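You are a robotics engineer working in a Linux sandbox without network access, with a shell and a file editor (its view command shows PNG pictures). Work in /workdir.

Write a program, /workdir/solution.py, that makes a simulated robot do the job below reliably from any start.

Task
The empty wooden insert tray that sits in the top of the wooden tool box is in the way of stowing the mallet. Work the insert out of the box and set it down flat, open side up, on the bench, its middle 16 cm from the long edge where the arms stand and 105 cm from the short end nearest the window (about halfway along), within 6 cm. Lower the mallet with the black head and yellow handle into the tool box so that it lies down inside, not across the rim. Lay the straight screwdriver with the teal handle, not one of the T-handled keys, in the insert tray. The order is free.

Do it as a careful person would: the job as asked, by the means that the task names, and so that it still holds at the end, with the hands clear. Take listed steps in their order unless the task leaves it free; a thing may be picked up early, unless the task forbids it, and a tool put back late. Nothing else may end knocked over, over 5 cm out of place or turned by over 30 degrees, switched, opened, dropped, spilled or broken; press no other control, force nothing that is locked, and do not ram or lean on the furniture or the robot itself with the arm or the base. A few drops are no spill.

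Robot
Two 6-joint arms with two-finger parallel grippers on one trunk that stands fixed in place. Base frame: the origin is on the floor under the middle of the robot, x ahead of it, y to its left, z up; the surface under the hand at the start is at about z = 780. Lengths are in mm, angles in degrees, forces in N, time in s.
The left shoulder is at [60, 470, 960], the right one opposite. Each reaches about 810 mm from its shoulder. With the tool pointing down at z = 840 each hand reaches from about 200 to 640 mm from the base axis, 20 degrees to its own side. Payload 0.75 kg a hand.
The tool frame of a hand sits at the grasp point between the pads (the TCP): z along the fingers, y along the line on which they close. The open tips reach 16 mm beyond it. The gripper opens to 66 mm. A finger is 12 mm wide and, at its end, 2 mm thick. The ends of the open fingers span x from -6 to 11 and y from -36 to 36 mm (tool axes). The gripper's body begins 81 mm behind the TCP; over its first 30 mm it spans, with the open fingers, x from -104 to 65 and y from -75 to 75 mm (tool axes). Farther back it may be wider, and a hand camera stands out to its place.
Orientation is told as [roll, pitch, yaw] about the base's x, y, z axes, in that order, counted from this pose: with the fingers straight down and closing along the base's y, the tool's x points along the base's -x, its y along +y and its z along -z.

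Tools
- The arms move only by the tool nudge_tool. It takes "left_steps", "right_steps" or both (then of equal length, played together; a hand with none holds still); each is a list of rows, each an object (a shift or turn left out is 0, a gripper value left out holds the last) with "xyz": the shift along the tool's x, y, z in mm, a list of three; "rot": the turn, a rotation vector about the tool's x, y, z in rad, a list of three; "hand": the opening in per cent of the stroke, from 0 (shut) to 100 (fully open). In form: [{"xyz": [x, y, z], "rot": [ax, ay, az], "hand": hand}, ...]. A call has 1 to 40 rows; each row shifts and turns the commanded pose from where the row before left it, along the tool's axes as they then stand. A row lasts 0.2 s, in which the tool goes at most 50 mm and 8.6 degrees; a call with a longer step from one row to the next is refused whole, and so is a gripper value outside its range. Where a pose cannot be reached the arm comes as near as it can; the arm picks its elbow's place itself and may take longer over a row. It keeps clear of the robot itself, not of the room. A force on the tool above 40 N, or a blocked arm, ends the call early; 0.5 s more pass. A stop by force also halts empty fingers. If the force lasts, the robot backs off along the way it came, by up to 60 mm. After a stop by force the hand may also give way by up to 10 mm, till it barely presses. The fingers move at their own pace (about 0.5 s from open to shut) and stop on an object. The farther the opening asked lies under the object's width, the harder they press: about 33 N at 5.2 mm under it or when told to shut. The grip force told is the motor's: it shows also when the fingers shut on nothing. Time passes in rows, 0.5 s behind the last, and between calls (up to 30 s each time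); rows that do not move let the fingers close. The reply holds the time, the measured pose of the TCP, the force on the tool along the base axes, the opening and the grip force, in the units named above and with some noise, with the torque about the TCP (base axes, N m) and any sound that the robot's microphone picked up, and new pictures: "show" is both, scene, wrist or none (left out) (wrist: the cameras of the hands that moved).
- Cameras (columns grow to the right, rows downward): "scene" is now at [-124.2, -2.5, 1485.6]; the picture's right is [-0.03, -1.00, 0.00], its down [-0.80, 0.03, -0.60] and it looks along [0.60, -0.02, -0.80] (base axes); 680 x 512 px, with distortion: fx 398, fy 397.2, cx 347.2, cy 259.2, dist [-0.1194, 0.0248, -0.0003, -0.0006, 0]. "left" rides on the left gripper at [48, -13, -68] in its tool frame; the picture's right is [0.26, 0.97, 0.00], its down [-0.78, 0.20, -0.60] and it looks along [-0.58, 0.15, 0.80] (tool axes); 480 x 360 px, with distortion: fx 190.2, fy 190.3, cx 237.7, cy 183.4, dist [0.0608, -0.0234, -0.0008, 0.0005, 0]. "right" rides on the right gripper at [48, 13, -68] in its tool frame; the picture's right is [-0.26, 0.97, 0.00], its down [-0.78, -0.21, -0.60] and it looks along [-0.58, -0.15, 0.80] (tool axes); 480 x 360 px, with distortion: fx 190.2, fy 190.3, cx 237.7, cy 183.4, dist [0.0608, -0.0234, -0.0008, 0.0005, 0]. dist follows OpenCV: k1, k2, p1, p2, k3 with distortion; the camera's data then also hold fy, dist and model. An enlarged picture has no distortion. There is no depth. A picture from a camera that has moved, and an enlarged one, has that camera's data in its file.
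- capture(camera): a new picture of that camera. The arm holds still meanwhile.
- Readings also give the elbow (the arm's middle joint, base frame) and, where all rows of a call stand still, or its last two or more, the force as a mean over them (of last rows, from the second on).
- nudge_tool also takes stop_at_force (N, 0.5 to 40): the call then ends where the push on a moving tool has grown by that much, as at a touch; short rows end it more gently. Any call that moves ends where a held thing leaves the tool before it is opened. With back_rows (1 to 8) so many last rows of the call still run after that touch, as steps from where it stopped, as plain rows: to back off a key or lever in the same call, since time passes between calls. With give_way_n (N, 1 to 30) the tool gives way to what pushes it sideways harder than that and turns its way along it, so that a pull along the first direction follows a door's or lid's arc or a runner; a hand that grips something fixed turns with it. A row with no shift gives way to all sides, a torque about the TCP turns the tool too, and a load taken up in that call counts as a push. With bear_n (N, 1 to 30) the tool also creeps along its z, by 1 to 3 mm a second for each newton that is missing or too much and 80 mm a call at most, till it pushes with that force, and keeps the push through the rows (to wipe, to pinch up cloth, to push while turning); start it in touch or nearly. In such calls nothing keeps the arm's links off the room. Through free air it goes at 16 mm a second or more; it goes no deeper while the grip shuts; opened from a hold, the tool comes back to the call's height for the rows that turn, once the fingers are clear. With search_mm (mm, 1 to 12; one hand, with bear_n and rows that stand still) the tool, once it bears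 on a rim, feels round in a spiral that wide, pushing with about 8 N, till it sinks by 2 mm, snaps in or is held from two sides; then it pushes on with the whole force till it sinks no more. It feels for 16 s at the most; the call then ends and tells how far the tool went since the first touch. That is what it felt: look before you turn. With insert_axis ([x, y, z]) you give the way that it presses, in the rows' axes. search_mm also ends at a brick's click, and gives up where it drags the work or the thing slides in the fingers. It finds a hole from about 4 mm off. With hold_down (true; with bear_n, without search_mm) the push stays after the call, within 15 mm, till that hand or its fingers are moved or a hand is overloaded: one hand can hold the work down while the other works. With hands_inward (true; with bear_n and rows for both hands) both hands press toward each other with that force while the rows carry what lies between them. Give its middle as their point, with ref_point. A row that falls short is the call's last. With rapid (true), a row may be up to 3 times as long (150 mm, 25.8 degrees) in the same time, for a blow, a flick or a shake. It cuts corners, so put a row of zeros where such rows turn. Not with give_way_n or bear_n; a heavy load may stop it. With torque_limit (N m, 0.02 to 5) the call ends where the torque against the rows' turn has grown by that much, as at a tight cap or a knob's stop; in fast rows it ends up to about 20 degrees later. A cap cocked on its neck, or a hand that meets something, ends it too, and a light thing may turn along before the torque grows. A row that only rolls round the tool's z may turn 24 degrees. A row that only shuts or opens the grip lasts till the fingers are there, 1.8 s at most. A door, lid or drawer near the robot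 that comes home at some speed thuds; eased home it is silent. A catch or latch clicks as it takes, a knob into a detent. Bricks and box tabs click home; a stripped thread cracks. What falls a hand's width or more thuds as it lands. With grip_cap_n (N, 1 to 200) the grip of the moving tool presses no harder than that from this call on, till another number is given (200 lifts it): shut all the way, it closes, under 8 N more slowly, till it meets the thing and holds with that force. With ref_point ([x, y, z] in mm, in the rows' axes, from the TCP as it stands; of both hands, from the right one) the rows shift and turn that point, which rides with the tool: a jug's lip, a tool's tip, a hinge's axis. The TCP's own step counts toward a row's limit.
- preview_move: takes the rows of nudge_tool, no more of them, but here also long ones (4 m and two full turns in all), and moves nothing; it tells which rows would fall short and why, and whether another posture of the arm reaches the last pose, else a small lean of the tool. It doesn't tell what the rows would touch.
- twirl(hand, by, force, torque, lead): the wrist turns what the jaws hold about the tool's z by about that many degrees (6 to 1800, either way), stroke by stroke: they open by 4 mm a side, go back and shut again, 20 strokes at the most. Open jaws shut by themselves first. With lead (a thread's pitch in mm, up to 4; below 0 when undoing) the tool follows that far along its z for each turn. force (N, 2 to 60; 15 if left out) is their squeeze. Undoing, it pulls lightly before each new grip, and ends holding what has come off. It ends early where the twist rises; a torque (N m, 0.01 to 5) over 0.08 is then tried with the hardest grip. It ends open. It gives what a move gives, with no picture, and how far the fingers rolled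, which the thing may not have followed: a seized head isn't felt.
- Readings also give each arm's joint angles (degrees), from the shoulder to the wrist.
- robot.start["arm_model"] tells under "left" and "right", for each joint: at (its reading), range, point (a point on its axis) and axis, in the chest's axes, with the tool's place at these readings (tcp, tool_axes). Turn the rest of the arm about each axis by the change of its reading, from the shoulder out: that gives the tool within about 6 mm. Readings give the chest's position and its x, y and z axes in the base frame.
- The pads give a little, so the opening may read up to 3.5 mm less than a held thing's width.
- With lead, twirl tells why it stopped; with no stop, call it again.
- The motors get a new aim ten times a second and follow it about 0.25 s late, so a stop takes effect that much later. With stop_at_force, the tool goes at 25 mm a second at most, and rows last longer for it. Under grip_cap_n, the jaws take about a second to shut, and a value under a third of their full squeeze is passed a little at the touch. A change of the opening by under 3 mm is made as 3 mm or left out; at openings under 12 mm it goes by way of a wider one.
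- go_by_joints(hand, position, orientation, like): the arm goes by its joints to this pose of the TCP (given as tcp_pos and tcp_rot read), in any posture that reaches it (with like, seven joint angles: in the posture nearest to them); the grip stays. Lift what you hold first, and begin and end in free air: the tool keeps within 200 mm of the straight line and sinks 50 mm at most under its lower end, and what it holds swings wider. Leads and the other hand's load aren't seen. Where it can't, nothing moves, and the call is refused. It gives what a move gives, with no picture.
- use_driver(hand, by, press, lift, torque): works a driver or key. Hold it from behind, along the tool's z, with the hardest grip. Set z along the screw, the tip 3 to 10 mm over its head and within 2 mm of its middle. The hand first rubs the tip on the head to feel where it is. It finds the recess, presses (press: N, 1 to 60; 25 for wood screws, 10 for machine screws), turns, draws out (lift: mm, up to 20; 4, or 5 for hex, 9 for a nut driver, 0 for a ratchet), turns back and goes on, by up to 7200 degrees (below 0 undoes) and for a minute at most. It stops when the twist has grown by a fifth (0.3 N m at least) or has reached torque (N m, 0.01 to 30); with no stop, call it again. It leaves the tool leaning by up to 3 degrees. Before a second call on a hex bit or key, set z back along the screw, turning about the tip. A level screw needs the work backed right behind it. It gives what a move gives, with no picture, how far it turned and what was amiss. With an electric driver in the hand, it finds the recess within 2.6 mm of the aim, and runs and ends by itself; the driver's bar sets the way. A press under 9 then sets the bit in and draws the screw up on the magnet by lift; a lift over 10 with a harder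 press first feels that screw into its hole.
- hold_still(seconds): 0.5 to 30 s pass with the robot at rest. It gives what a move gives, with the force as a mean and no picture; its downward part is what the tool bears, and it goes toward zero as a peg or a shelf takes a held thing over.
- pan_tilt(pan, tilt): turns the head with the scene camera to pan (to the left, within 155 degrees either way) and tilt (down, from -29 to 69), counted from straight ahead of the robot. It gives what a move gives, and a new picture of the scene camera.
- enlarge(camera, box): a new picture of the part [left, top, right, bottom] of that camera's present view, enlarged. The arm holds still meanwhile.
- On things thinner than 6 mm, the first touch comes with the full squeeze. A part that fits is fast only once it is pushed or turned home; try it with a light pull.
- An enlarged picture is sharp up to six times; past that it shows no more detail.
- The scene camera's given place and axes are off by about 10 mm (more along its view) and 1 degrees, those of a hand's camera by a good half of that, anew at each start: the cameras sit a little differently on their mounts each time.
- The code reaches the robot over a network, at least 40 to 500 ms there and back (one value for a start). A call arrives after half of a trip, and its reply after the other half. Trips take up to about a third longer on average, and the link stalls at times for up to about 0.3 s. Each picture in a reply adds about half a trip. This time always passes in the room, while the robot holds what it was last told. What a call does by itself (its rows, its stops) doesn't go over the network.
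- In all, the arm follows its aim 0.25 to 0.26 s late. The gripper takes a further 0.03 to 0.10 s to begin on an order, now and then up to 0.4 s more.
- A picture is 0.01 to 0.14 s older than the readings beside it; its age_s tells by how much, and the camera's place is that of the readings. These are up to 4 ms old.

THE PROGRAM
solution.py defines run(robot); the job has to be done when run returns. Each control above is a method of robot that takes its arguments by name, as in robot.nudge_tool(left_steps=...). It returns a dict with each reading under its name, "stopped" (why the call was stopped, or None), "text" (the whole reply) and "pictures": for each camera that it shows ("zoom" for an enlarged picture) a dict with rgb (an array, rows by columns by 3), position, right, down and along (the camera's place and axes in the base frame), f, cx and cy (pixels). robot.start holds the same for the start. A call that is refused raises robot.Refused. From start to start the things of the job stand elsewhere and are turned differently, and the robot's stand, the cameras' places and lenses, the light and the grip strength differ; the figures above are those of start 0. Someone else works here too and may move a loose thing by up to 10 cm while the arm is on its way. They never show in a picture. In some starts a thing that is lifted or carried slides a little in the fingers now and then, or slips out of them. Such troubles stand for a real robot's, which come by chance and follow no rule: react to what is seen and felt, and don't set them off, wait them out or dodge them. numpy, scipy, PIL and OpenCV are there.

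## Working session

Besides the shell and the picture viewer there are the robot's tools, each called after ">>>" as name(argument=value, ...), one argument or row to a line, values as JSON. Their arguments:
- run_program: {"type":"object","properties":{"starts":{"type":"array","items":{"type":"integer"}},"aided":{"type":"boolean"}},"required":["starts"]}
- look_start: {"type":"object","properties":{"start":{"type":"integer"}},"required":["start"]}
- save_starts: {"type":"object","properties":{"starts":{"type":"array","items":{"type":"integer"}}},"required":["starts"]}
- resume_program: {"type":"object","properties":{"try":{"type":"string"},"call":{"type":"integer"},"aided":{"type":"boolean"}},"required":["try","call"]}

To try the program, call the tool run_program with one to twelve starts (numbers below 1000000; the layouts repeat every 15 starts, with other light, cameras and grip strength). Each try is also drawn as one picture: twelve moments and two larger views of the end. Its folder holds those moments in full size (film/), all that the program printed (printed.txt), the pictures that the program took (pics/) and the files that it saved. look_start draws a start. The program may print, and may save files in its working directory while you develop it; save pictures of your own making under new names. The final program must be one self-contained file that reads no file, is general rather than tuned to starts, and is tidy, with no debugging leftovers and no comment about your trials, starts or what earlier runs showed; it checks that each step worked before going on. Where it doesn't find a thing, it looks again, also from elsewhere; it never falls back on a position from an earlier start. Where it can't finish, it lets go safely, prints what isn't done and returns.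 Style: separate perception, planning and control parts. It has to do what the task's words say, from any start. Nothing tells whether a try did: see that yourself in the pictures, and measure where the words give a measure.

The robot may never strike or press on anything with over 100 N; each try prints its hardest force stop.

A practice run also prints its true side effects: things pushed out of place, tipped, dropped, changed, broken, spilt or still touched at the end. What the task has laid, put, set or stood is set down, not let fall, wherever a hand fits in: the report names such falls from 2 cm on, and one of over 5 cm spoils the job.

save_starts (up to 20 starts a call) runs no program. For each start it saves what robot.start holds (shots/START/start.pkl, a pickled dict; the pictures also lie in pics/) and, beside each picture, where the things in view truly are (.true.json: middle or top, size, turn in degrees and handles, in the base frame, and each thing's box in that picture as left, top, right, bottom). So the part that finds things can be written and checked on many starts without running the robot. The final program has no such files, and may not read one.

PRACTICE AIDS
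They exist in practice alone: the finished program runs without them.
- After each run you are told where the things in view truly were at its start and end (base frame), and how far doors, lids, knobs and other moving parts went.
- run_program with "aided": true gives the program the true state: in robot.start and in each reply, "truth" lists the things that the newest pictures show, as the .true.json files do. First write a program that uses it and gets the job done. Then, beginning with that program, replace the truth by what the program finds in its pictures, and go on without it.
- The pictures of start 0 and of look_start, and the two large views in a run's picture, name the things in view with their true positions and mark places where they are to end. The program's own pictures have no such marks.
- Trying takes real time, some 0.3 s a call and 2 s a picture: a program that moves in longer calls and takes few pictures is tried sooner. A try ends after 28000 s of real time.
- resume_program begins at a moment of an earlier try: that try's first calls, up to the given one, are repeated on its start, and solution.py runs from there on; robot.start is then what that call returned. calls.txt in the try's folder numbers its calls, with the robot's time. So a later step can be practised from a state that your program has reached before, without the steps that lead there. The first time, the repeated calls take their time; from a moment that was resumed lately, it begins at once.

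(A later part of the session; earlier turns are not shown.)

```bash
cd /workdir && cat src/30_camera.py src/32_cases.py
```

```text
# ----------------------------------------------------------------------------
# Perception: pictures and edge fitting
# ----------------------------------------------------------------------------

def told_pose(picture):
    axes = np.column_stack([picture["right"], picture["down"], picture["along"]])
    return Pose(picture["position"], Rotation.from_matrix(axes).as_matrix())


class View:
    """A picture with its lens, the pose of its camera and the robot's parts that hide things in it."""

    def __init__(self, picture, pose, screens=()):
        self.rgb = np.ascontiguousarray(picture["rgb"])
        self.pose = pose
        self.focal = np.array([picture["f"], picture.get("fy", picture["f"])], float)
        self.centre = np.array([picture["cx"], picture["cy"]], float)
        self.dist = np.array(picture.get("dist", np.zeros(5)), float)
        self.size = np.array(self.rgb.shape[1::-1])
        self.screens = placed(screens, pose.inverse())
        self.shade = np.log(cv2.GaussianBlur(self.rgb.astype(np.float32), (0, 0), 0.7) + 12.0)

    @cached_property
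    def paints(self):
        """How yellow, how dark and how teal each pixel is, in steps that the eye would just call clear."""
        r, g, b = self.shade.transpose(2, 0, 1)
        yellow = np.maximum(g - b - 1.3 * np.abs(r - g), 0)
        teal = np.maximum(g - r - 1.5 * np.maximum(b - g, 0) - np.maximum(g - b - 0.1, 0), 0)
        return np.dstack([yellow / 0.1, -(r + g + b) / 0.9, teal / 0.1]).astype(np.float32)

    def pixels(self, q):
        """Pixels of points given in the camera's frame."""
        n = q[..., :2] / np.maximum(q[..., 2:], 1e-3)
        r2 = np.minimum((n ** 2).sum(-1, keepdims=True), 2.8)
        k1, k2, p1, p2, _ = self.dist
        x, y = np.clip(n[..., :1], -2, 2), np.clip(n[..., 1:], -2, 2)
        skew = np.concatenate([2 * p1 * x * y + p2 * (r2 + 2 * x * x), p1 * (r2 + 2 * y * y) + 2 * p2 * x * y], -1)
        return (n * (1 + k1 * r2 + k2 * r2 ** 2) + skew) * self.focal + self.centre

    def project(self, points):
        return self.pixels(self.pose.local(points))

    def rays(self, pixels):
        """Rays through the pixels, in the camera's frame and of depth one."""
        n = (pixels - self.centre) / self.focal
        ones = np.ones(n.shape[:-1] + (1,))
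        for _ in range(6):
            n = n + (pixels - self.pixels(np.concatenate([n, ones], -1))) / self.focal
        return np.concatenate([n, ones], -1)

    def on_level(self, pixels, z):
        """Where the rays through the pixels meet a level plane."""
        rays = self.rays(np.asarray(pixels, float)) @ self.pose.R.T
        return self.pose.p + rays * (z - self.pose.p[2]) / np.minimum(rays[..., 2:], -1e-3)

    def obstacles(self, blocks):
        return self.screens + placed(blocks, self.pose.inverse())

    def shows(self, points, blocks=(), border=3):
        """Whether points lie in the picture with neither the robot nor the blocks before them."""
        q = self.pose.local(points)
        uv = self.pixels(q)
        inside = (q[..., 2] > 10) & (uv >= border).all(-1) & (uv <= self.size - 1 - border).all(-1)
        return inside & (first_entry(self.obstacles(blocks), np.zeros(3), q) >= 1)

    def sight(self, blocks, step=3):
        """For each pixel, the depth at which the robot or one of the blocks begins; zero at the border."""
        grid = np.dstack(np.meshgrid(*(np.arange(0, n, step) + step // 2 for n in self.size))).astype(float)
        depth = np.minimum(first_entry(self.obstacles(blocks), np.zeros(3), self.rays(grid)), 1e4).astype(np.float32)
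        depth = cv2.resize(depth, None, fx=step, fy=step, interpolation=cv2.INTER_NEAREST)
        depth = cv2.erode(depth[:self.size[1], :self.size[0]], np.ones((3, 3), np.uint8))
        depth[[0, -1]], depth[:, [0, -1]] = 0, 0
        return depth

    def within(self, sight, q, uv):
        """Whether points, given in the camera's frame and as pixels, lie before what bounds the sight."""
        at = np.clip(uv + 0.5, 0, self.size - 1).astype(int)
        return (q[..., 2] > 10) & (q[..., 2] < sight[at[..., 1], at[..., 0]])

    def sample(self, image, uv):
        flat = np.clip(uv, -1e4, 1e4).reshape(-1, uv.shape[-2], 2).astype(np.float32)
        out = cv2.remap(image, flat[..., 0], flat[..., 1], cv2.INTER_LINEAR, borderMode=cv2.BORDER_REPLICATE)
        return out.reshape(uv.shape[:-1] + image.shape[2:])


def edge_pieces(edges, length):
    """Cuts edges into pieces, each given by seven points along it."""
    pieces = []
    for a, b in np.array(edges, float):
        count = max(1, round(np.linalg.norm(b - a) / length))
        shares = (np.arange(count)[:, None] + np.linspace(0.08, 0.92, 7)) / count
        pieces.append(a + shares[..., None] * (b - a))
    return np.concatenate(pieces)


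def edge_candidates(view, uv, normals, reach, keep=7):
    """Offsets and strengths of the colour steps that run parallel to each projected piece."""
    offsets = np.arange(-reach, reach + 0.25, 0.5)
    strips = view.sample(view.shade, uv[:, :, None] + offsets[:, None] * normals[:, None, None])
    slopes = np.gradient(strips, 0.5, axis=2)
    profile = np.linalg.norm(np.median(slopes, axis=1), axis=-1) / np.sqrt(3)
    inner = profile[:, 1:-1]
    peaks = np.where((inner >= profile[:, :-2]) & (inner > profile[:, 2:]), inner, 0.0)
    best = np.argsort(-peaks, axis=1)[:, :keep]
    left, top, right = (np.take_along_axis(profile, best + i, 1) for i in range(3))
    place = offsets[best + 1] + 0.25 * (left - right) / np.minimum(left - 2 * top + right, -1e-9)
    height = np.take_along_axis(peaks, best, 1)
    return np.where(height > 0, place, 1e3), height ** 2 / (height ** 2 + 0.035 ** 2)


def piece_normals(uv):
    return unit(uv[:, -1] - uv[:, 0]) @ np.array([[0, 1.0], [-1, 0]])


def edge_support(view, pieces):
    """From 0 to 1, how clear an edge lies right on each piece."""
    uv = view.project(pieces)
    place, strength = edge_candidates(view, uv, piece_normals(uv), 4, 3)
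    return (strength * np.exp(-0.5 * (place / 1.2) ** 2)).max(axis=1)


def fit_edges(measures, sigma, starts=150):
    """Finds the parameters, zero beforehand give or take sigma, that lay model edges onto picture edges.

    measures holds (view, locate) pairs; locate(parameters) gives the visible pieces in the camera's frame.
    Returns the parameters, the share of the pieces that found an edge, and the parameters' covariance.
    """
    sigma = np.asarray(sigma, float)
    size = len(sigma)
    rng = np.random.default_rng(0)
    best = np.zeros(size)
    for widths, count in (((8, 6, 4, 3, 2.5, 2, 1.5, 1.5), starts), ((3, 2.5, 2, 1.5, 1.2, 1.2), starts // 4), ((1.2, 1.0, 1.0, 1.0), 1)):
        parts = []
        for view, locate in measures:
            uv = view.pixels(locate(best * sigma))
            normals = piece_normals(uv)
            moved = [view.pixels(locate((best + 0.02 * e) * sigma)[:, 3]) - uv[:, 3] for e in np.eye(size)]
            slope = np.einsum("kmi,mi->mk", np.array(moved), normals) / 0.02
            spread = np.median(np.linalg.norm(slope, axis=1))
            reach = int(np.clip(3 * spread + 5, 8, 70)) if count == starts else 10
            parts.append((slope, *edge_candidates(view, uv, normals, reach, 12)))
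        slope, place, strength = (np.concatenate(part) for part in zip(*parts))
        scatter = 1.0 if count == starts else min(1.0, 3.0 / np.median(np.linalg.norm(slope, axis=1)))
        steps = rng.normal(size=(count, size)) * scatter
        steps[0] = 0
        for width in widths:
            miss = place - (steps @ slope.T)[..., None]
            pull = strength * np.exp(-0.5 * (miss / width) ** 2)
            pick = pull.argmax(axis=2)[..., None]
            support = np.take_along_axis(pull, pick, 2)[..., 0]
            weight = support / max(width, 1.0) ** 2
            normal = np.einsum("nm,mi,mj->nij", weight, slope, slope, optimize=True) + np.eye(size)
            right = (weight * np.take_along_axis(miss, pick, 2)[..., 0]) @ slope - (best + steps)
            steps = steps + np.linalg.solve(normal, right[..., None])[..., 0]
        winner = np.argmax(support.sum(axis=1) - 0.25 * ((best + steps) ** 2).sum(axis=1))
        best = best + steps[winner]
    return best * sigma, float(support[winner].mean()), np.linalg.inv(normal[winner]) * np.outer(sigma, sigma)


def visible_pieces(view, pieces, pose, blocks):
    """The pieces of a thing's edges that show in a view; blocks are what may hide them."""
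    points = pose.apply(pieces)
    uv = view.project(points)
    seen = view.shows(points, [block.grown(-0.4) for block in blocks]).all(axis=1)
    return pieces[seen & (np.linalg.norm(uv[:, -1] - uv[:, 0], axis=1) > 4)]


# ----------------------------------------------------------------------------
# Perception: the bench, the box and the tray
# ----------------------------------------------------------------------------

GOOD_FIT = 0.55
BOX_PIECES, TRAY_PIECES = edge_pieces(BOX_EDGES, 40), edge_pieces(TRAY_EDGES, 30)
INSIDE_PIECES, BENCH_PIECES = edge_pieces(BOX_INSIDE_EDGES, 25), edge_pieces(BENCH_SIDES + BENCH_ENDS, 50)
WORK_MIDDLE, WORK_RADIUS = np.array([450.0, 0.0]), 620.0


def find_rectangles(views, z, half, blocks, middle, radius, yaws, step, count):
    """The likeliest places (x, y, yaw) of a level rectangle whose middle is within radius of the given one."""
    n = int((radius + np.hypot(*half)) / step) + 2
    ticks = np.arange(-n, n + 1) * step
    points = np.dstack([*np.meshgrid(middle[0] + ticks, middle[1] + ticks), np.full((len(ticks),) * 2, z)])
    tensor, cover = np.zeros(points.shape, np.float32), np.zeros(points.shape[:2], np.float32)
    for view in views:
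        q = view.pose.local(points)
        uv = view.pixels(q)
        seen = cv2.erode(view.within(view.sight(blocks), q, uv).astype(np.float32), np.ones((3, 3), np.uint8))
        flat = view.sample(view.shade, uv)
        gx, gy = (cv2.Sobel(flat, cv2.CV_32F, *order, scale=0.125) for order in ((1, 0), (0, 1)))
        tensor += np.dstack([(gx * gx).mean(-1), (gx * gy).mean(-1), (gy * gy).mean(-1)]) * seen[..., None]
        cover += seen
    tensor /= np.maximum(cover, 1)[..., None]
    hx, hy = (int(round(h / step)) for h in half)
    found = []
    for yaw in yaws:
        c, s = np.cos(np.radians(yaw)), np.sin(np.radians(yaw))
        across_x, across_y = (tensor @ np.float32(w) for w in ((c * c, 2 * c * s, s * s), (s * s, -2 * c * s, c * c)))
        lean = (across_x - across_y) / (across_x + across_y + 0.04 ** 2)
        lean = cv2.warpAffine(lean, cv2.getRotationMatrix2D((n, n), float(yaw), 1), lean.shape)
        ends = cv2.dilate(cv2.boxFilter(lean, -1, (1, 2 * hy + 1), normalize=False), np.ones((1, 3), np.uint8))
        sides = cv2.dilate(cv2.boxFilter(-lean, -1, (2 * hx + 1, 1), normalize=False), np.ones((3, 1), np.uint8))
        score = sum(np.roll(ends, k * hx, 1) + np.roll(sides, k * hy, 0) for k in (-1, 1))
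        score[np.hypot(*np.meshgrid(ticks, ticks)) > radius] = -np.inf
        for _ in range(count):
            row, column = np.unravel_index(score.argmax(), score.shape)
            found.append((score[row, column], *(middle + turn(UP, yaw)[:2, :2] @ ticks[[column, row]]), yaw))
            score[max(row - 2, 0):row + 3, max(column - 2, 0):column + 3] = -np.inf
    best = []
    for _, x, y, yaw in sorted(found, reverse=True):
        if all(np.hypot(x - u, y - v) > 2.5 * step or abs(wrap(yaw - w, 180)) > 6 for u, v, w in best):
            best.append((x, y, yaw))
    return best[:count]


def fit_case(views, pieces, blocks, others, guess, sigma, starts=150):
    """Fits a thing's edges; sigma tells how far it may be shifted and turned from the guess, in its own frame.

    Returns the pose and the share of the edges that were found, which is None if too little is in sight.
    """
    sigma = np.array(sigma, float)
    free = np.eye(6)[sigma > 0]
    pose, score = guess, None
    for scale in (1.0, 0.3):
        around = pose
        shown = [(view, visible_pieces(view, pieces, around, others + placed(blocks, around))) for view in views]
        if sum(len(seen) for _, seen in shown) < 10:
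            return pose, None
        measures = [(view, lambda x, v=view, p=seen: (v.pose.inverse() @ around @ Pose.small(x @ free)).apply(p))
                    for view, seen in shown if len(seen)]
        x, score, _ = fit_edges(measures, sigma[sigma > 0] * scale, starts)
        pose = around @ Pose.small(x @ free)
    return pose, score


def best_fit(fits, least=GOOD_FIT):
    """The pose of the best of some fits, if it is good."""
    pose, score = max(fits, key=lambda fit: fit[1] or 0.0, default=(None, None))
    return pose if score and score > least else None


def edge_clarity(views, edges, pose, others):
    """From 0 to 1, how clearly some edges show, and how much of them."""
    shown = [(view, pose.apply(visible_pieces(view, edge_pieces(edges, 50), pose, others))) for view in views]
    found = [edge_support(view, pieces) for view, pieces in shown if len(pieces)]
    return sum(map(np.sum, found)) / (sum(map(len, found)) + 8)


def find_bench(views, box, others):
    """The bench's frame, given that its near edge runs between the robot's stand and the box."""
    half = np.array(BENCH_SIZE) / 2
    middle = np.array([half[0] + box.p[0] - BOX_HALF[0], 0.0])
    fits = []
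    for x, y, yaw in find_rectangles(views, BENCH_Z, half, others, middle, 600.0, np.arange(-8, 8.1, 1), 8.0, 12):
        corner = Pose.flat(x, y, BENCH_Z, yaw) @ Pose((*-half, 0))
        if corner.local((STAND_FRONT, 0, 0))[0] < 50 and corner.local(box.p)[0] > BOX_HALF[0] - 40:
            pose, _ = fit_case(views, BENCH_PIECES, BENCH_BLOCKS, others, corner, (10, 10, 0, 0, 0, 0.7))
            fits.append((pose, np.prod([edge_clarity(views, edges, pose, others) for edges in (BENCH_SIDES, BENCH_ENDS)]) ** 0.5))
    return best_fit(fits, 0.4)


def box_guesses(views):
    rim = np.array(BOX_HALF) - BOX_WALL / 2
    found = find_rectangles(views, BENCH_Z + BOX_HEIGHT, rim, [], WORK_MIDDLE, WORK_RADIUS, np.arange(-90, 90, 3), 6.0, 6)
    return [Pose.flat(x, y, BENCH_Z, yaw) for x, y, yaw in found]


def tray_guesses(views, others):
    rim = np.array(TRAY_HALF) - TRAY_WALL / 2
    found = find_rectangles(views, BENCH_Z + TRAY_HEIGHT, rim, others, WORK_MIDDLE, WORK_RADIUS, np.arange(-90, 90, 4), 5.0, 8)
    return [Pose.flat(x, y, BENCH_Z, yaw) for x, y, yaw in found]


def seated_tray(box, along):
    return box @ Pose((0, along, LEDGE_TOP))


def find_seated_tray(views, box):
    """Slides the tray along the ledges to where it best explains what shows inside the box; None if it is empty."""
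    travel = BOX_INNER[1] - TRAY_HALF[1]
    options = [seated_tray(box, along) for along in np.linspace(-travel, travel, 61)] + [None]
    ends = TRAY_PIECES[np.abs(TRAY_PIECES[:, 0, 1] - TRAY_PIECES[:, -1, 1]) < 1]
    walls = placed(BOX_BLOCKS, box)

    def evidence(tray):
        blocks = walls + (placed(TRAY_BLOCKS, tray) if tray else [])
        total = 0.0
        for view, (pose, pieces) in itertools.product(views, [(box, INSIDE_PIECES)] + ([(tray, ends)] if tray else [])):
            seen = visible_pieces(view, pieces, pose, blocks)
            total += (edge_support(view, pose.apply(seen)) - 0.45).sum() if len(seen) else 0.0
        return total

    return max(options, key=evidence)
```

```bash
cd /workdir && cat src/34_tools.py src/36_observer.py
```

```text
# ----------------------------------------------------------------------------
# Perception: the mallet and the screwdriver
# ----------------------------------------------------------------------------

YELLOW, DARK, TEAL = range(3)


class Silhouette:
    """Spots along the outline of a thing made of painted rods, where its paint should stand out from what is beside it.

    Each rod is (start, end, radius, paint, the ends that stand free).
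    """

    def __init__(self, rods):
        rows = []
        for start, end, radius, paint, free_ends in rods:
            start, end = np.array(start, float), np.array(end, float)
            axis, count = unit(end - start), max(1, round(np.linalg.norm(end - start) / 12))
            for share, side, gap in itertools.product((np.arange(count) + 0.5) / count, (-1, 1), (0.25, 0.7)):
                rows.append((*(start + share * (end - start)), *axis, side * radius, 0, side, 0, gap * radius, paint))
            for (way, point), side, gap in itertools.product(((-1, start), (1, end)), (-0.4, 0.4), (0.3, 0.7, 1.3)):
                bulge = way * radius * (way in free_ends)
                rows.append((*point, *axis, side * radius, bulge, 0, way, gap * min(radius, 12), paint))
        rows = np.array(rows)
        self.centres, self.axes, self.paint = rows[:, :3], rows[:, 3:6], rows[:, 11].astype(int)
        self.side, self.bulge, self.out_side, self.out_along, self.gap = rows[:, 6:11].T[..., None]

    def contrasts(self, view, sight, positions, turns):
        """For each pose and spot, how well the paint stands out (-1 to 1), and whether the spot is in sight."""
        turns = (view.pose.R.T @ turns).transpose(0, 2, 1)
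        centres, axes = self.centres @ turns + view.pose.local(positions)[:, None], self.axes @ turns
        rays = unit(centres)
        across = np.cross(axes, rays)
        sine = np.linalg.norm(across, axis=-1, keepdims=True) + 1e-6
        across /= sine
        slant = np.minimum(np.sqrt(np.maximum(1 - sine ** 2, 0)) / sine, 1.5)
        edge = centres + self.side * across + self.bulge * slant * axes
        outward = (self.out_side * across + self.out_along * axes) * np.maximum(self.gap, 1.5 * centres[..., 2:] / view.focal[0])
        values, seen = [], True
        for q in (edge - outward, edge + outward):
            uv = view.pixels(q)
            seen = seen & view.within(sight, q, uv)
            values.append(view.sample(view.paints, uv)[:, np.arange(len(self.paint)), self.paint])
        step = values[0] - values[1]
        return step / (0.8 + np.abs(step)), seen

    def scores(self, sights, positions, turns):
        """From 0 to 1, how well the thing shows at each pose in some (view, sight) pairs."""
        total, count = 0.0, 0.25 * len(self.paint)
        for view, sight in sights:
            contrast, seen = self.contrasts(view, sight, positions, turns)
            total, count = total + (contrast * seen).sum(axis=1), count + seen.sum(axis=1)
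        return total / count

    def share_seen(self, sights, pose):
        return np.any([self.contrasts(*pair, pose.p[None], pose.R[None])[1] for pair in sights], axis=0).mean()

    def fit(self, sights, frame, offset, sigma, rounds=6, count=160):
        """Shifts and turns the frame along its own axes, by about sigma, till the thing at that offset shows best."""
        rng = np.random.default_rng(0)
        sigma = np.array(sigma, float)
        mean, spread = np.zeros(6), np.diag((sigma > 0) * 1.0)
        for _ in range(rounds):
            steps = mean + rng.normal(size=(count, 6)) @ spread.T * (sigma > 0)
            steps[0] = mean
            turns = frame.R @ Rotation.from_rotvec(np.radians((steps * sigma)[:, 3:])).as_matrix()
            scores = self.scores(sights, frame.apply((steps * sigma)[:, :3]) + turns @ offset.p, turns @ offset.R)
            best = steps[np.argsort(0.003 * (steps ** 2).sum(axis=1) - scores)[:count // 8]]
            mean, spread = best.mean(axis=0), 1.2 * np.linalg.cholesky(np.cov(best.T) + 1e-3 * np.eye(6))
        pose = frame @ Pose.small(mean * sigma) @ offset
        return pose, float(self.scores(sights, pose.p[None], pose.R[None])[0])


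def along_x(part, paint, free_ends=()):
    return (part[0], 0, 0), (part[1], 0, 0), part[2], paint, free_ends


class ToolFinder:
    """Finds a tool that lies level, starting from the spots that have the paint of its handle."""

    def __init__(self, rods, lying):
        self.whole, self.handle, self.lying = Silhouette(rods), Silhouette(rods[:1]), lying
        start, end, self.radius, self.paint, _ = rods[0]
        self.span = start[0], end[0]
        self.middle = Pose((np.mean(self.span), 0, 0))

    def seeds(self, view, sight, z, count=30):
        """Points on a level, a handle's width apart, that are richest in the handle's paint."""
        ticks = np.arange(-WORK_RADIUS - 150, WORK_RADIUS + 150, 3.0)
        points = np.dstack([*np.meshgrid(WORK_MIDDLE[0] + ticks, WORK_MIDDLE[1] + ticks), np.full((len(ticks),) * 2, z)])
        q = view.pose.local(points)
        uv = view.pixels(q)
        paint = np.tanh(0.4 * view.sample(view.paints, uv)[..., self.paint]) * view.within(sight, q, uv)
        rich = cv2.GaussianBlur(paint, (0, 0), self.radius / 6) - cv2.GaussianBlur(paint, (0, 0), self.radius / 1.2)
        seeds = []
        while len(seeds) < count and rich.max() > 0.06:
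            row, column = np.unravel_index(rich.argmax(), rich.shape)
            seeds.append(points[row, column])
            cv2.circle(rich, (int(column), int(row)), 11, 0.0, -1)
        return np.reshape(seeds, (-1, 3))

    def guesses(self, sights, floor):
        """Rough poses, the likeliest first."""
        level = self.lying(0, 0, 0, floor)
        seeds = np.concatenate([self.seeds(*pair, (level @ self.middle).p[2]) for pair in sights])
        yaws = np.arange(0, 180, 6.0)
        spins = np.array([turn(UP, yaw) @ level.R for yaw in yaws])
        options = []
        for seed in seeds:
            yaw = yaws[self.handle.scores(sights, seed - spins @ self.middle.p, spins).argmax()]
            poses = [self.lying(*(seed - direction(way) * along)[:2], way, floor)
                     for way in (yaw, yaw + 180) for along in np.arange(*self.span, 8.0)]
            scores = self.whole.scores(sights, np.array([p.p for p in poses]), np.array([p.R for p in poses]))
            options.append((scores.max(), poses[scores.argmax()]))
        return [pose for score, pose in sorted(options, key=lambda option: -option[0]) if score > 0.1]

    def refit(self, sights, pose, floor, spread=6.0):
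        pose = self.lying(*pose.p[:2], pose.yaw, floor)
        frame = Pose.flat(*(pose @ self.middle).p, pose.yaw)
        return self.whole.fit(sights, frame, frame.inverse() @ pose, (1.5 * spread, spread, 0, 0, 0, 0.7 * spread))

    def search(self, sights, floor, count):
        """Up to count different (pose, score) pairs, the best first."""
        found = []
        for guess in self.guesses(sights, floor):
            if len(found) < count and all((guess @ self.middle).gap(pose @ self.middle)[0] > 30 for pose, _ in found):
                found.append(self.refit(sights, guess, floor))
        return sorted(found, key=lambda fit: -fit[1])


MALLET_FINDER = ToolFinder([along_x(SHAFT, YELLOW), along_x(GRIP, DARK), along_x(CAP, YELLOW, (1,)),
                            ((0, -HEAD_HALF, 0), (0, HEAD_HALF, 0), HEAD_RADIUS, DARK, (-1, 1))], lying_mallet)
DRIVER_FINDER = ToolFinder([along_x(HANDLE, TEAL, (-1, 1))], lying_driver)


def blade_scores(view, sight, positions, turns):
    """From 0 to 1, how clearly a thin rod shows on each stretch of the blade and not past its tip; -1 where it is hidden."""
    line = np.outer(np.r_[np.linspace(BLADE[0] + 3, BLADE[1] - 10, 36), BLADE[1] + np.linspace(10, 28, 9)], (1, 0, 0))
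    q = view.pose.local(line @ turns.transpose(0, 2, 1) + positions[:, None])
    aside = unit(np.cross(q[:, -1:] - q[:, :1], q)) * np.maximum(BLADE[2] + 1.5, 2.0 * q[..., 2:] / view.focal[0])
    left, middle, right = (view.sample(view.shade, view.pixels(q + side * aside)).mean(axis=-1).reshape(-1, 5, 9)
                           for side in (-1, 0, 1))
    one, other = np.median(middle - left, axis=2), np.median(middle - right, axis=2)
    ridge = np.minimum(np.abs(one), np.abs(other)) * (one * other > 0)
    seen = view.within(sight, q, view.pixels(q)).reshape(-1, 5, 9).all(axis=2)
    weakest = np.maximum(np.where(seen, ridge, 1.0)[:, :4].min(axis=1) - (ridge * seen)[:, 4], 0)
    return np.where(seen[:, :4].sum(axis=1) >= 3, weakest / (weakest + 0.05), -1.0)


def with_blade(sights, handle):
    """The pose near a handle's at which handle and blade together show best, and the blade's score there."""
    poses = [handle @ Pose.flat(0, aside, 0, swing) for aside in np.arange(-4, 4.1, 1.0) for swing in np.arange(-20, 20.1, 0.8)]
    positions, turns = np.array([pose.p for pose in poses]), np.array([pose.R for pose in poses])
    blades = np.max([blade_scores(*pair, positions, turns) for pair in sights], axis=0)
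    best = np.argmax(DRIVER_FINDER.whole.scores(sights, positions, turns) + 0.5 * np.maximum(blades, 0))
    return poses[best], float(blades[best])


# ----------------------------------------------------------------------------
# Perception: keeping the scene and the cameras' errors up to date
# ----------------------------------------------------------------------------

HEAD_ERROR = (10, 10, 20, 1, 1, 1)
MOUNT_ERROR = (4, 4, 4, 0.5, 0.5, 0.5)
HAND_ERROR, HAND_DRIFT = (8, 8, 8, 3, 3, 3), (3, 3, 3, 1.5, 1.5, 1.5)
LYING_DRIFT = (6, 6, 0, 0, 0, 2)
CLEAR_MALLET, CLEAR_HANDLE, CLEAR_BLADE, FAINT_BLADE = 0.36, 0.36, 0.45, 0.15


class Observer:
    """Turns the robot's replies into views, and views into the poses of the things."""

    def __init__(self, models, scene):
        self.models, self.scene = models, scene
        self.head_error = Pose()

    def view(self, reply, camera):
        screens = list(STAND_BLOCKS)
        for side, model in self.models.items():
            screens += model.fingers(reply) + (model.links(reply) if side != camera else [])
        picture = reply["pictures"][camera]
        if camera == "scene":
            return View(picture, told_pose(picture) @ self.head_error, screens)
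        return View(picture, self.models[camera].tool(reply) @ self.models[camera].camera, screens)

    def enlarged(self, view, picture):
        """The view of an enlarged part of a view of the head's camera."""
        told = view.pose @ self.head_error.inverse()
        return View(picture, view.pose @ told.inverse() @ told_pose(picture), placed(view.screens, view.pose))

    def landmarks(self, view, held=()):
        """The edges of the box and the tray that show in a view."""
        blocks = self.scene.blocks() + list(held)
        return np.concatenate([visible_pieces(view, self.scene.poses[name].apply(pieces), Pose(), blocks)
                               for name, pieces in (("box", BOX_PIECES), ("tray", TRAY_PIECES)) if name in self.scene.poses])

    def calibrate_mount(self, side, replies):
        """Finds where a hand's camera sits by its pictures of the fingers."""
        model = self.models[side]
        measures = [(self.view(reply, side),
                     lambda x, p=edge_pieces(finger_edges(side, model.opening(reply)), 8): model.camera.led(Pose.small(x)).local(p))
                    for reply in replies]
        x, score, _ = fit_edges(measures, MOUNT_ERROR, 300)
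        if score > GOOD_FIT:
            model.camera = model.camera.led(Pose.small(x))

    def calibrate_hand(self, side, reply, sigma=HAND_DRIFT, held=()):
        """Finds where a hand truly is by what its camera sees of the box and the tray; tells whether it could."""
        model, view = self.models[side], self.view(reply, side)
        tool, pieces = model.tool(reply), self.landmarks(view, held)
        if len(pieces) < 12:
            return False
        x, score, _ = fit_edges([(view, lambda x: (tool @ Pose.small(x) @ model.camera).local(pieces))], sigma, 400)
        if score > GOOD_FIT:
            model.correct(reply, tool @ Pose.small(x))
        return score > GOOD_FIT

    def calibrate_head(self, reply, box_sigma):
        """Fits the error of the head's camera along with the box's pose; returns how well the edges fit."""
        view, box = self.view(reply, "scene"), self.scene.poses["box"]
        pieces = box.local(self.landmarks(view))
        if len(pieces) < 30:
            return 0.0

        def moved(x):
            return box @ Pose.flat(x[6], x[7], 0, x[8])

        x, score, _ = fit_edges([(view, lambda x: (view.pose @ Pose.small(x)).local(moved(x).apply(pieces)))],
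                                (*HEAD_ERROR, *box_sigma), 400)
        self.head_error = self.head_error @ Pose.small(x)
        self.move_box(moved(x))
        return score

    def calibrate(self, reply, start):
        """Finds the box in a reply's head picture, and by it the errors of that camera and of the hands."""
        trials = []
        for guess in box_guesses([self.view(reply, "scene")]):
            self.head_error, self.scene.poses = Pose(), {"box": guess}
            trials.append((self.calibrate_head(reply, (15, 15, 2)), self.head_error, self.scene.poses))
        score, self.head_error, self.scene.poses = max(trials, key=lambda trial: trial[0])
        if score < 0.45:
            self.head_error, self.scene.poses = Pose(), {}
            return False
        self.locate_tray([self.view(reply, "scene")])
        self.calibrate_head(reply, (5, 5, 0.5))
        offsets = [self.models[side].offset for side in SIDES if self.calibrate_hand(side, start, HAND_ERROR)]
        if offsets:
            shift = np.sum(offsets, axis=0) / (len(offsets) + 0.2) * [1, 1, 0]
            self.move_box(self.scene.poses["box"].shifted(-shift))
            self.calibrate_head(reply, (0.1, 0.1, 0.5))
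            for model in self.models.values():
                model.offset = np.zeros(3)
                self.calibrate_hand(model.side, start, HAND_DRIFT)
        return True

    def move_box(self, box):
        """Gives the box a new pose; what lies in it goes along."""
        motion = box @ self.scene.poses["box"].inverse()
        inside = {name: motion @ pose for name, pose in self.scene.others("box").items() if self.scene.holds("box", pose.p)}
        self.scene.poses.update(inside, box=box)

    def locate(self, name, views, held=()):
        """Brings a thing's pose up to date; tells whether it was seen. Held blocks may hide parts of it."""
        method = {"box": self.locate_box, "tray": self.locate_tray, "mallet": self.locate_mallet,
                  "screwdriver": self.locate_screwdriver}[name]
        return method(views, list(held))

    def locate_box(self, views, held=()):
        def fit(guess, sigma):
            self.move_box(guess)
            return fit_case(views, BOX_PIECES, BOX_BLOCKS, self.scene.blocks("box") + list(held), guess, sigma)

        known = self.scene.poses["box"]
        box = best_fit([fit(known, LYING_DRIFT)], 0.62) or best_fit(
            [fit(guess, (12, 12, 0, 0, 0, 2)) for guess in [known] + box_guesses(views)], 0.5)
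        self.move_box(box or known)
        return box is not None

    def locate_tray(self, views, held=()):
        others = self.scene.blocks("tray") + list(held)

        def fit(guesses, sigma=LYING_DRIFT, least=GOOD_FIT):
            return best_fit([fit_case(views, TRAY_PIECES, TRAY_BLOCKS, others, guess, sigma) for guess in guesses if guess], least)

        tray = None
        if "tray" in self.scene.poses and not self.scene.tray_seated:
            tray = fit([self.scene.poses["tray"]])
        tray = (tray or fit([find_seated_tray(views, self.scene.poses["box"])], (1, 3, 0, 0, 0, 0.4), 0.45)
                or fit(tray_guesses(views, others)))
        if tray:
            self.scene.poses["tray"] = tray
        return tray is not None

    def sights(self, name, views, held=()):
        blocks = [block.grown(1.5) for block in self.scene.blocks(name) + list(held)]
        return [(view, view.sight(blocks)) for view in views]

    def candidates(self, finder, name, sights, count):
        """Poses that a tool may have, each on the floor under it, with their scores."""
        rough = [self.scene.poses[name]] if name in self.scene.poses else []
        floors = [BENCH_Z] + ([self.scene.poses["tray"].p[2] + TRAY_WALL] if self.scene.tray_seated else [])
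        for floor in floors:
            rough += [pose for pose, _ in finder.search(sights, floor, count)]
        return [finder.refit(sights, pose, self.scene.floor_under((pose @ finder.middle).p), 4.0) for pose in rough]

    def locate_mallet(self, views, held=()):
        fits = self.candidates(MALLET_FINDER, "mallet", self.sights("mallet", views, held), 2)
        mallet = best_fit(fits, CLEAR_MALLET)
        if mallet:
            self.scene.poses["mallet"] = mallet
        return mallet is not None

    def teal_handles(self, views, held=()):
        """The poses of the different teal handles in sight, the clearest first, and the sights they were found in."""
        sights, handles = self.sights("screwdriver", views, held), []
        for pose, score in sorted(self.candidates(DRIVER_FINDER, "screwdriver", sights, 4), key=lambda fit: -fit[1]):
            if score > CLEAR_HANDLE and all(pose.gap(other)[0] > 25 for other in handles):
                handles.append(pose)
        return handles, sights

    def locate_screwdriver(self, views, held=()):
        """A screwdriver is told from the keys by the blade that goes on in line with its handle."""
        handles, sights = self.teal_handles(views, held)
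        known = self.scene.poses.get("screwdriver")
        options = []
        for handle, way in itertools.product(handles, (0, 180)):
            pose, blade = with_blade(sights, handle @ Pose.flat(0, 0, 0, way))
            as_known = known is not None and pose.gap(known)[0] < 22 and pose.gap(known)[1] < 25
            if as_known and not 0 <= blade < FAINT_BLADE:
                options.append((pose, max(blade, CLEAR_BLADE) + 0.1))
            elif DRIVER_FINDER.whole.share_seen(sights, pose) > 0.4:
                options.append((pose, blade))
        driver = best_fit(options, CLEAR_BLADE)
        if driver:
            self.scene.poses["screwdriver"] = driver
        return driver is not None

    def held_pose(self, name, views, tool, held):
        """Where a held thing is in the tool frame, starting from where it is thought to be; None if it doesn't show."""
        if name == "tray":
            pose, score = fit_case(views, TRAY_PIECES, TRAY_BLOCKS, self.scene.blocks(name), tool @ held, (6, 4, 6, 3, 4, 1.5), 300)
            return tool.inverse() @ pose if score and score > 0.45 else None
        finder, least = (MALLET_FINDER, CLEAR_MALLET) if name == "mallet" else (DRIVER_FINDER, CLEAR_HANDLE)
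        sights = self.sights(name, views)
        grip = Pose(tool.p, (tool @ held).R)
        pose = best_fit([finder.whole.fit(sights, grip, grip.inverse() @ tool @ held, np.array([8, 1.5, 3, 3, 4, 1.5]) * wide, 9)
                         for wide in (1, 3)], 0.7 * least)
        return pose and tool.inverse() @ pose
```

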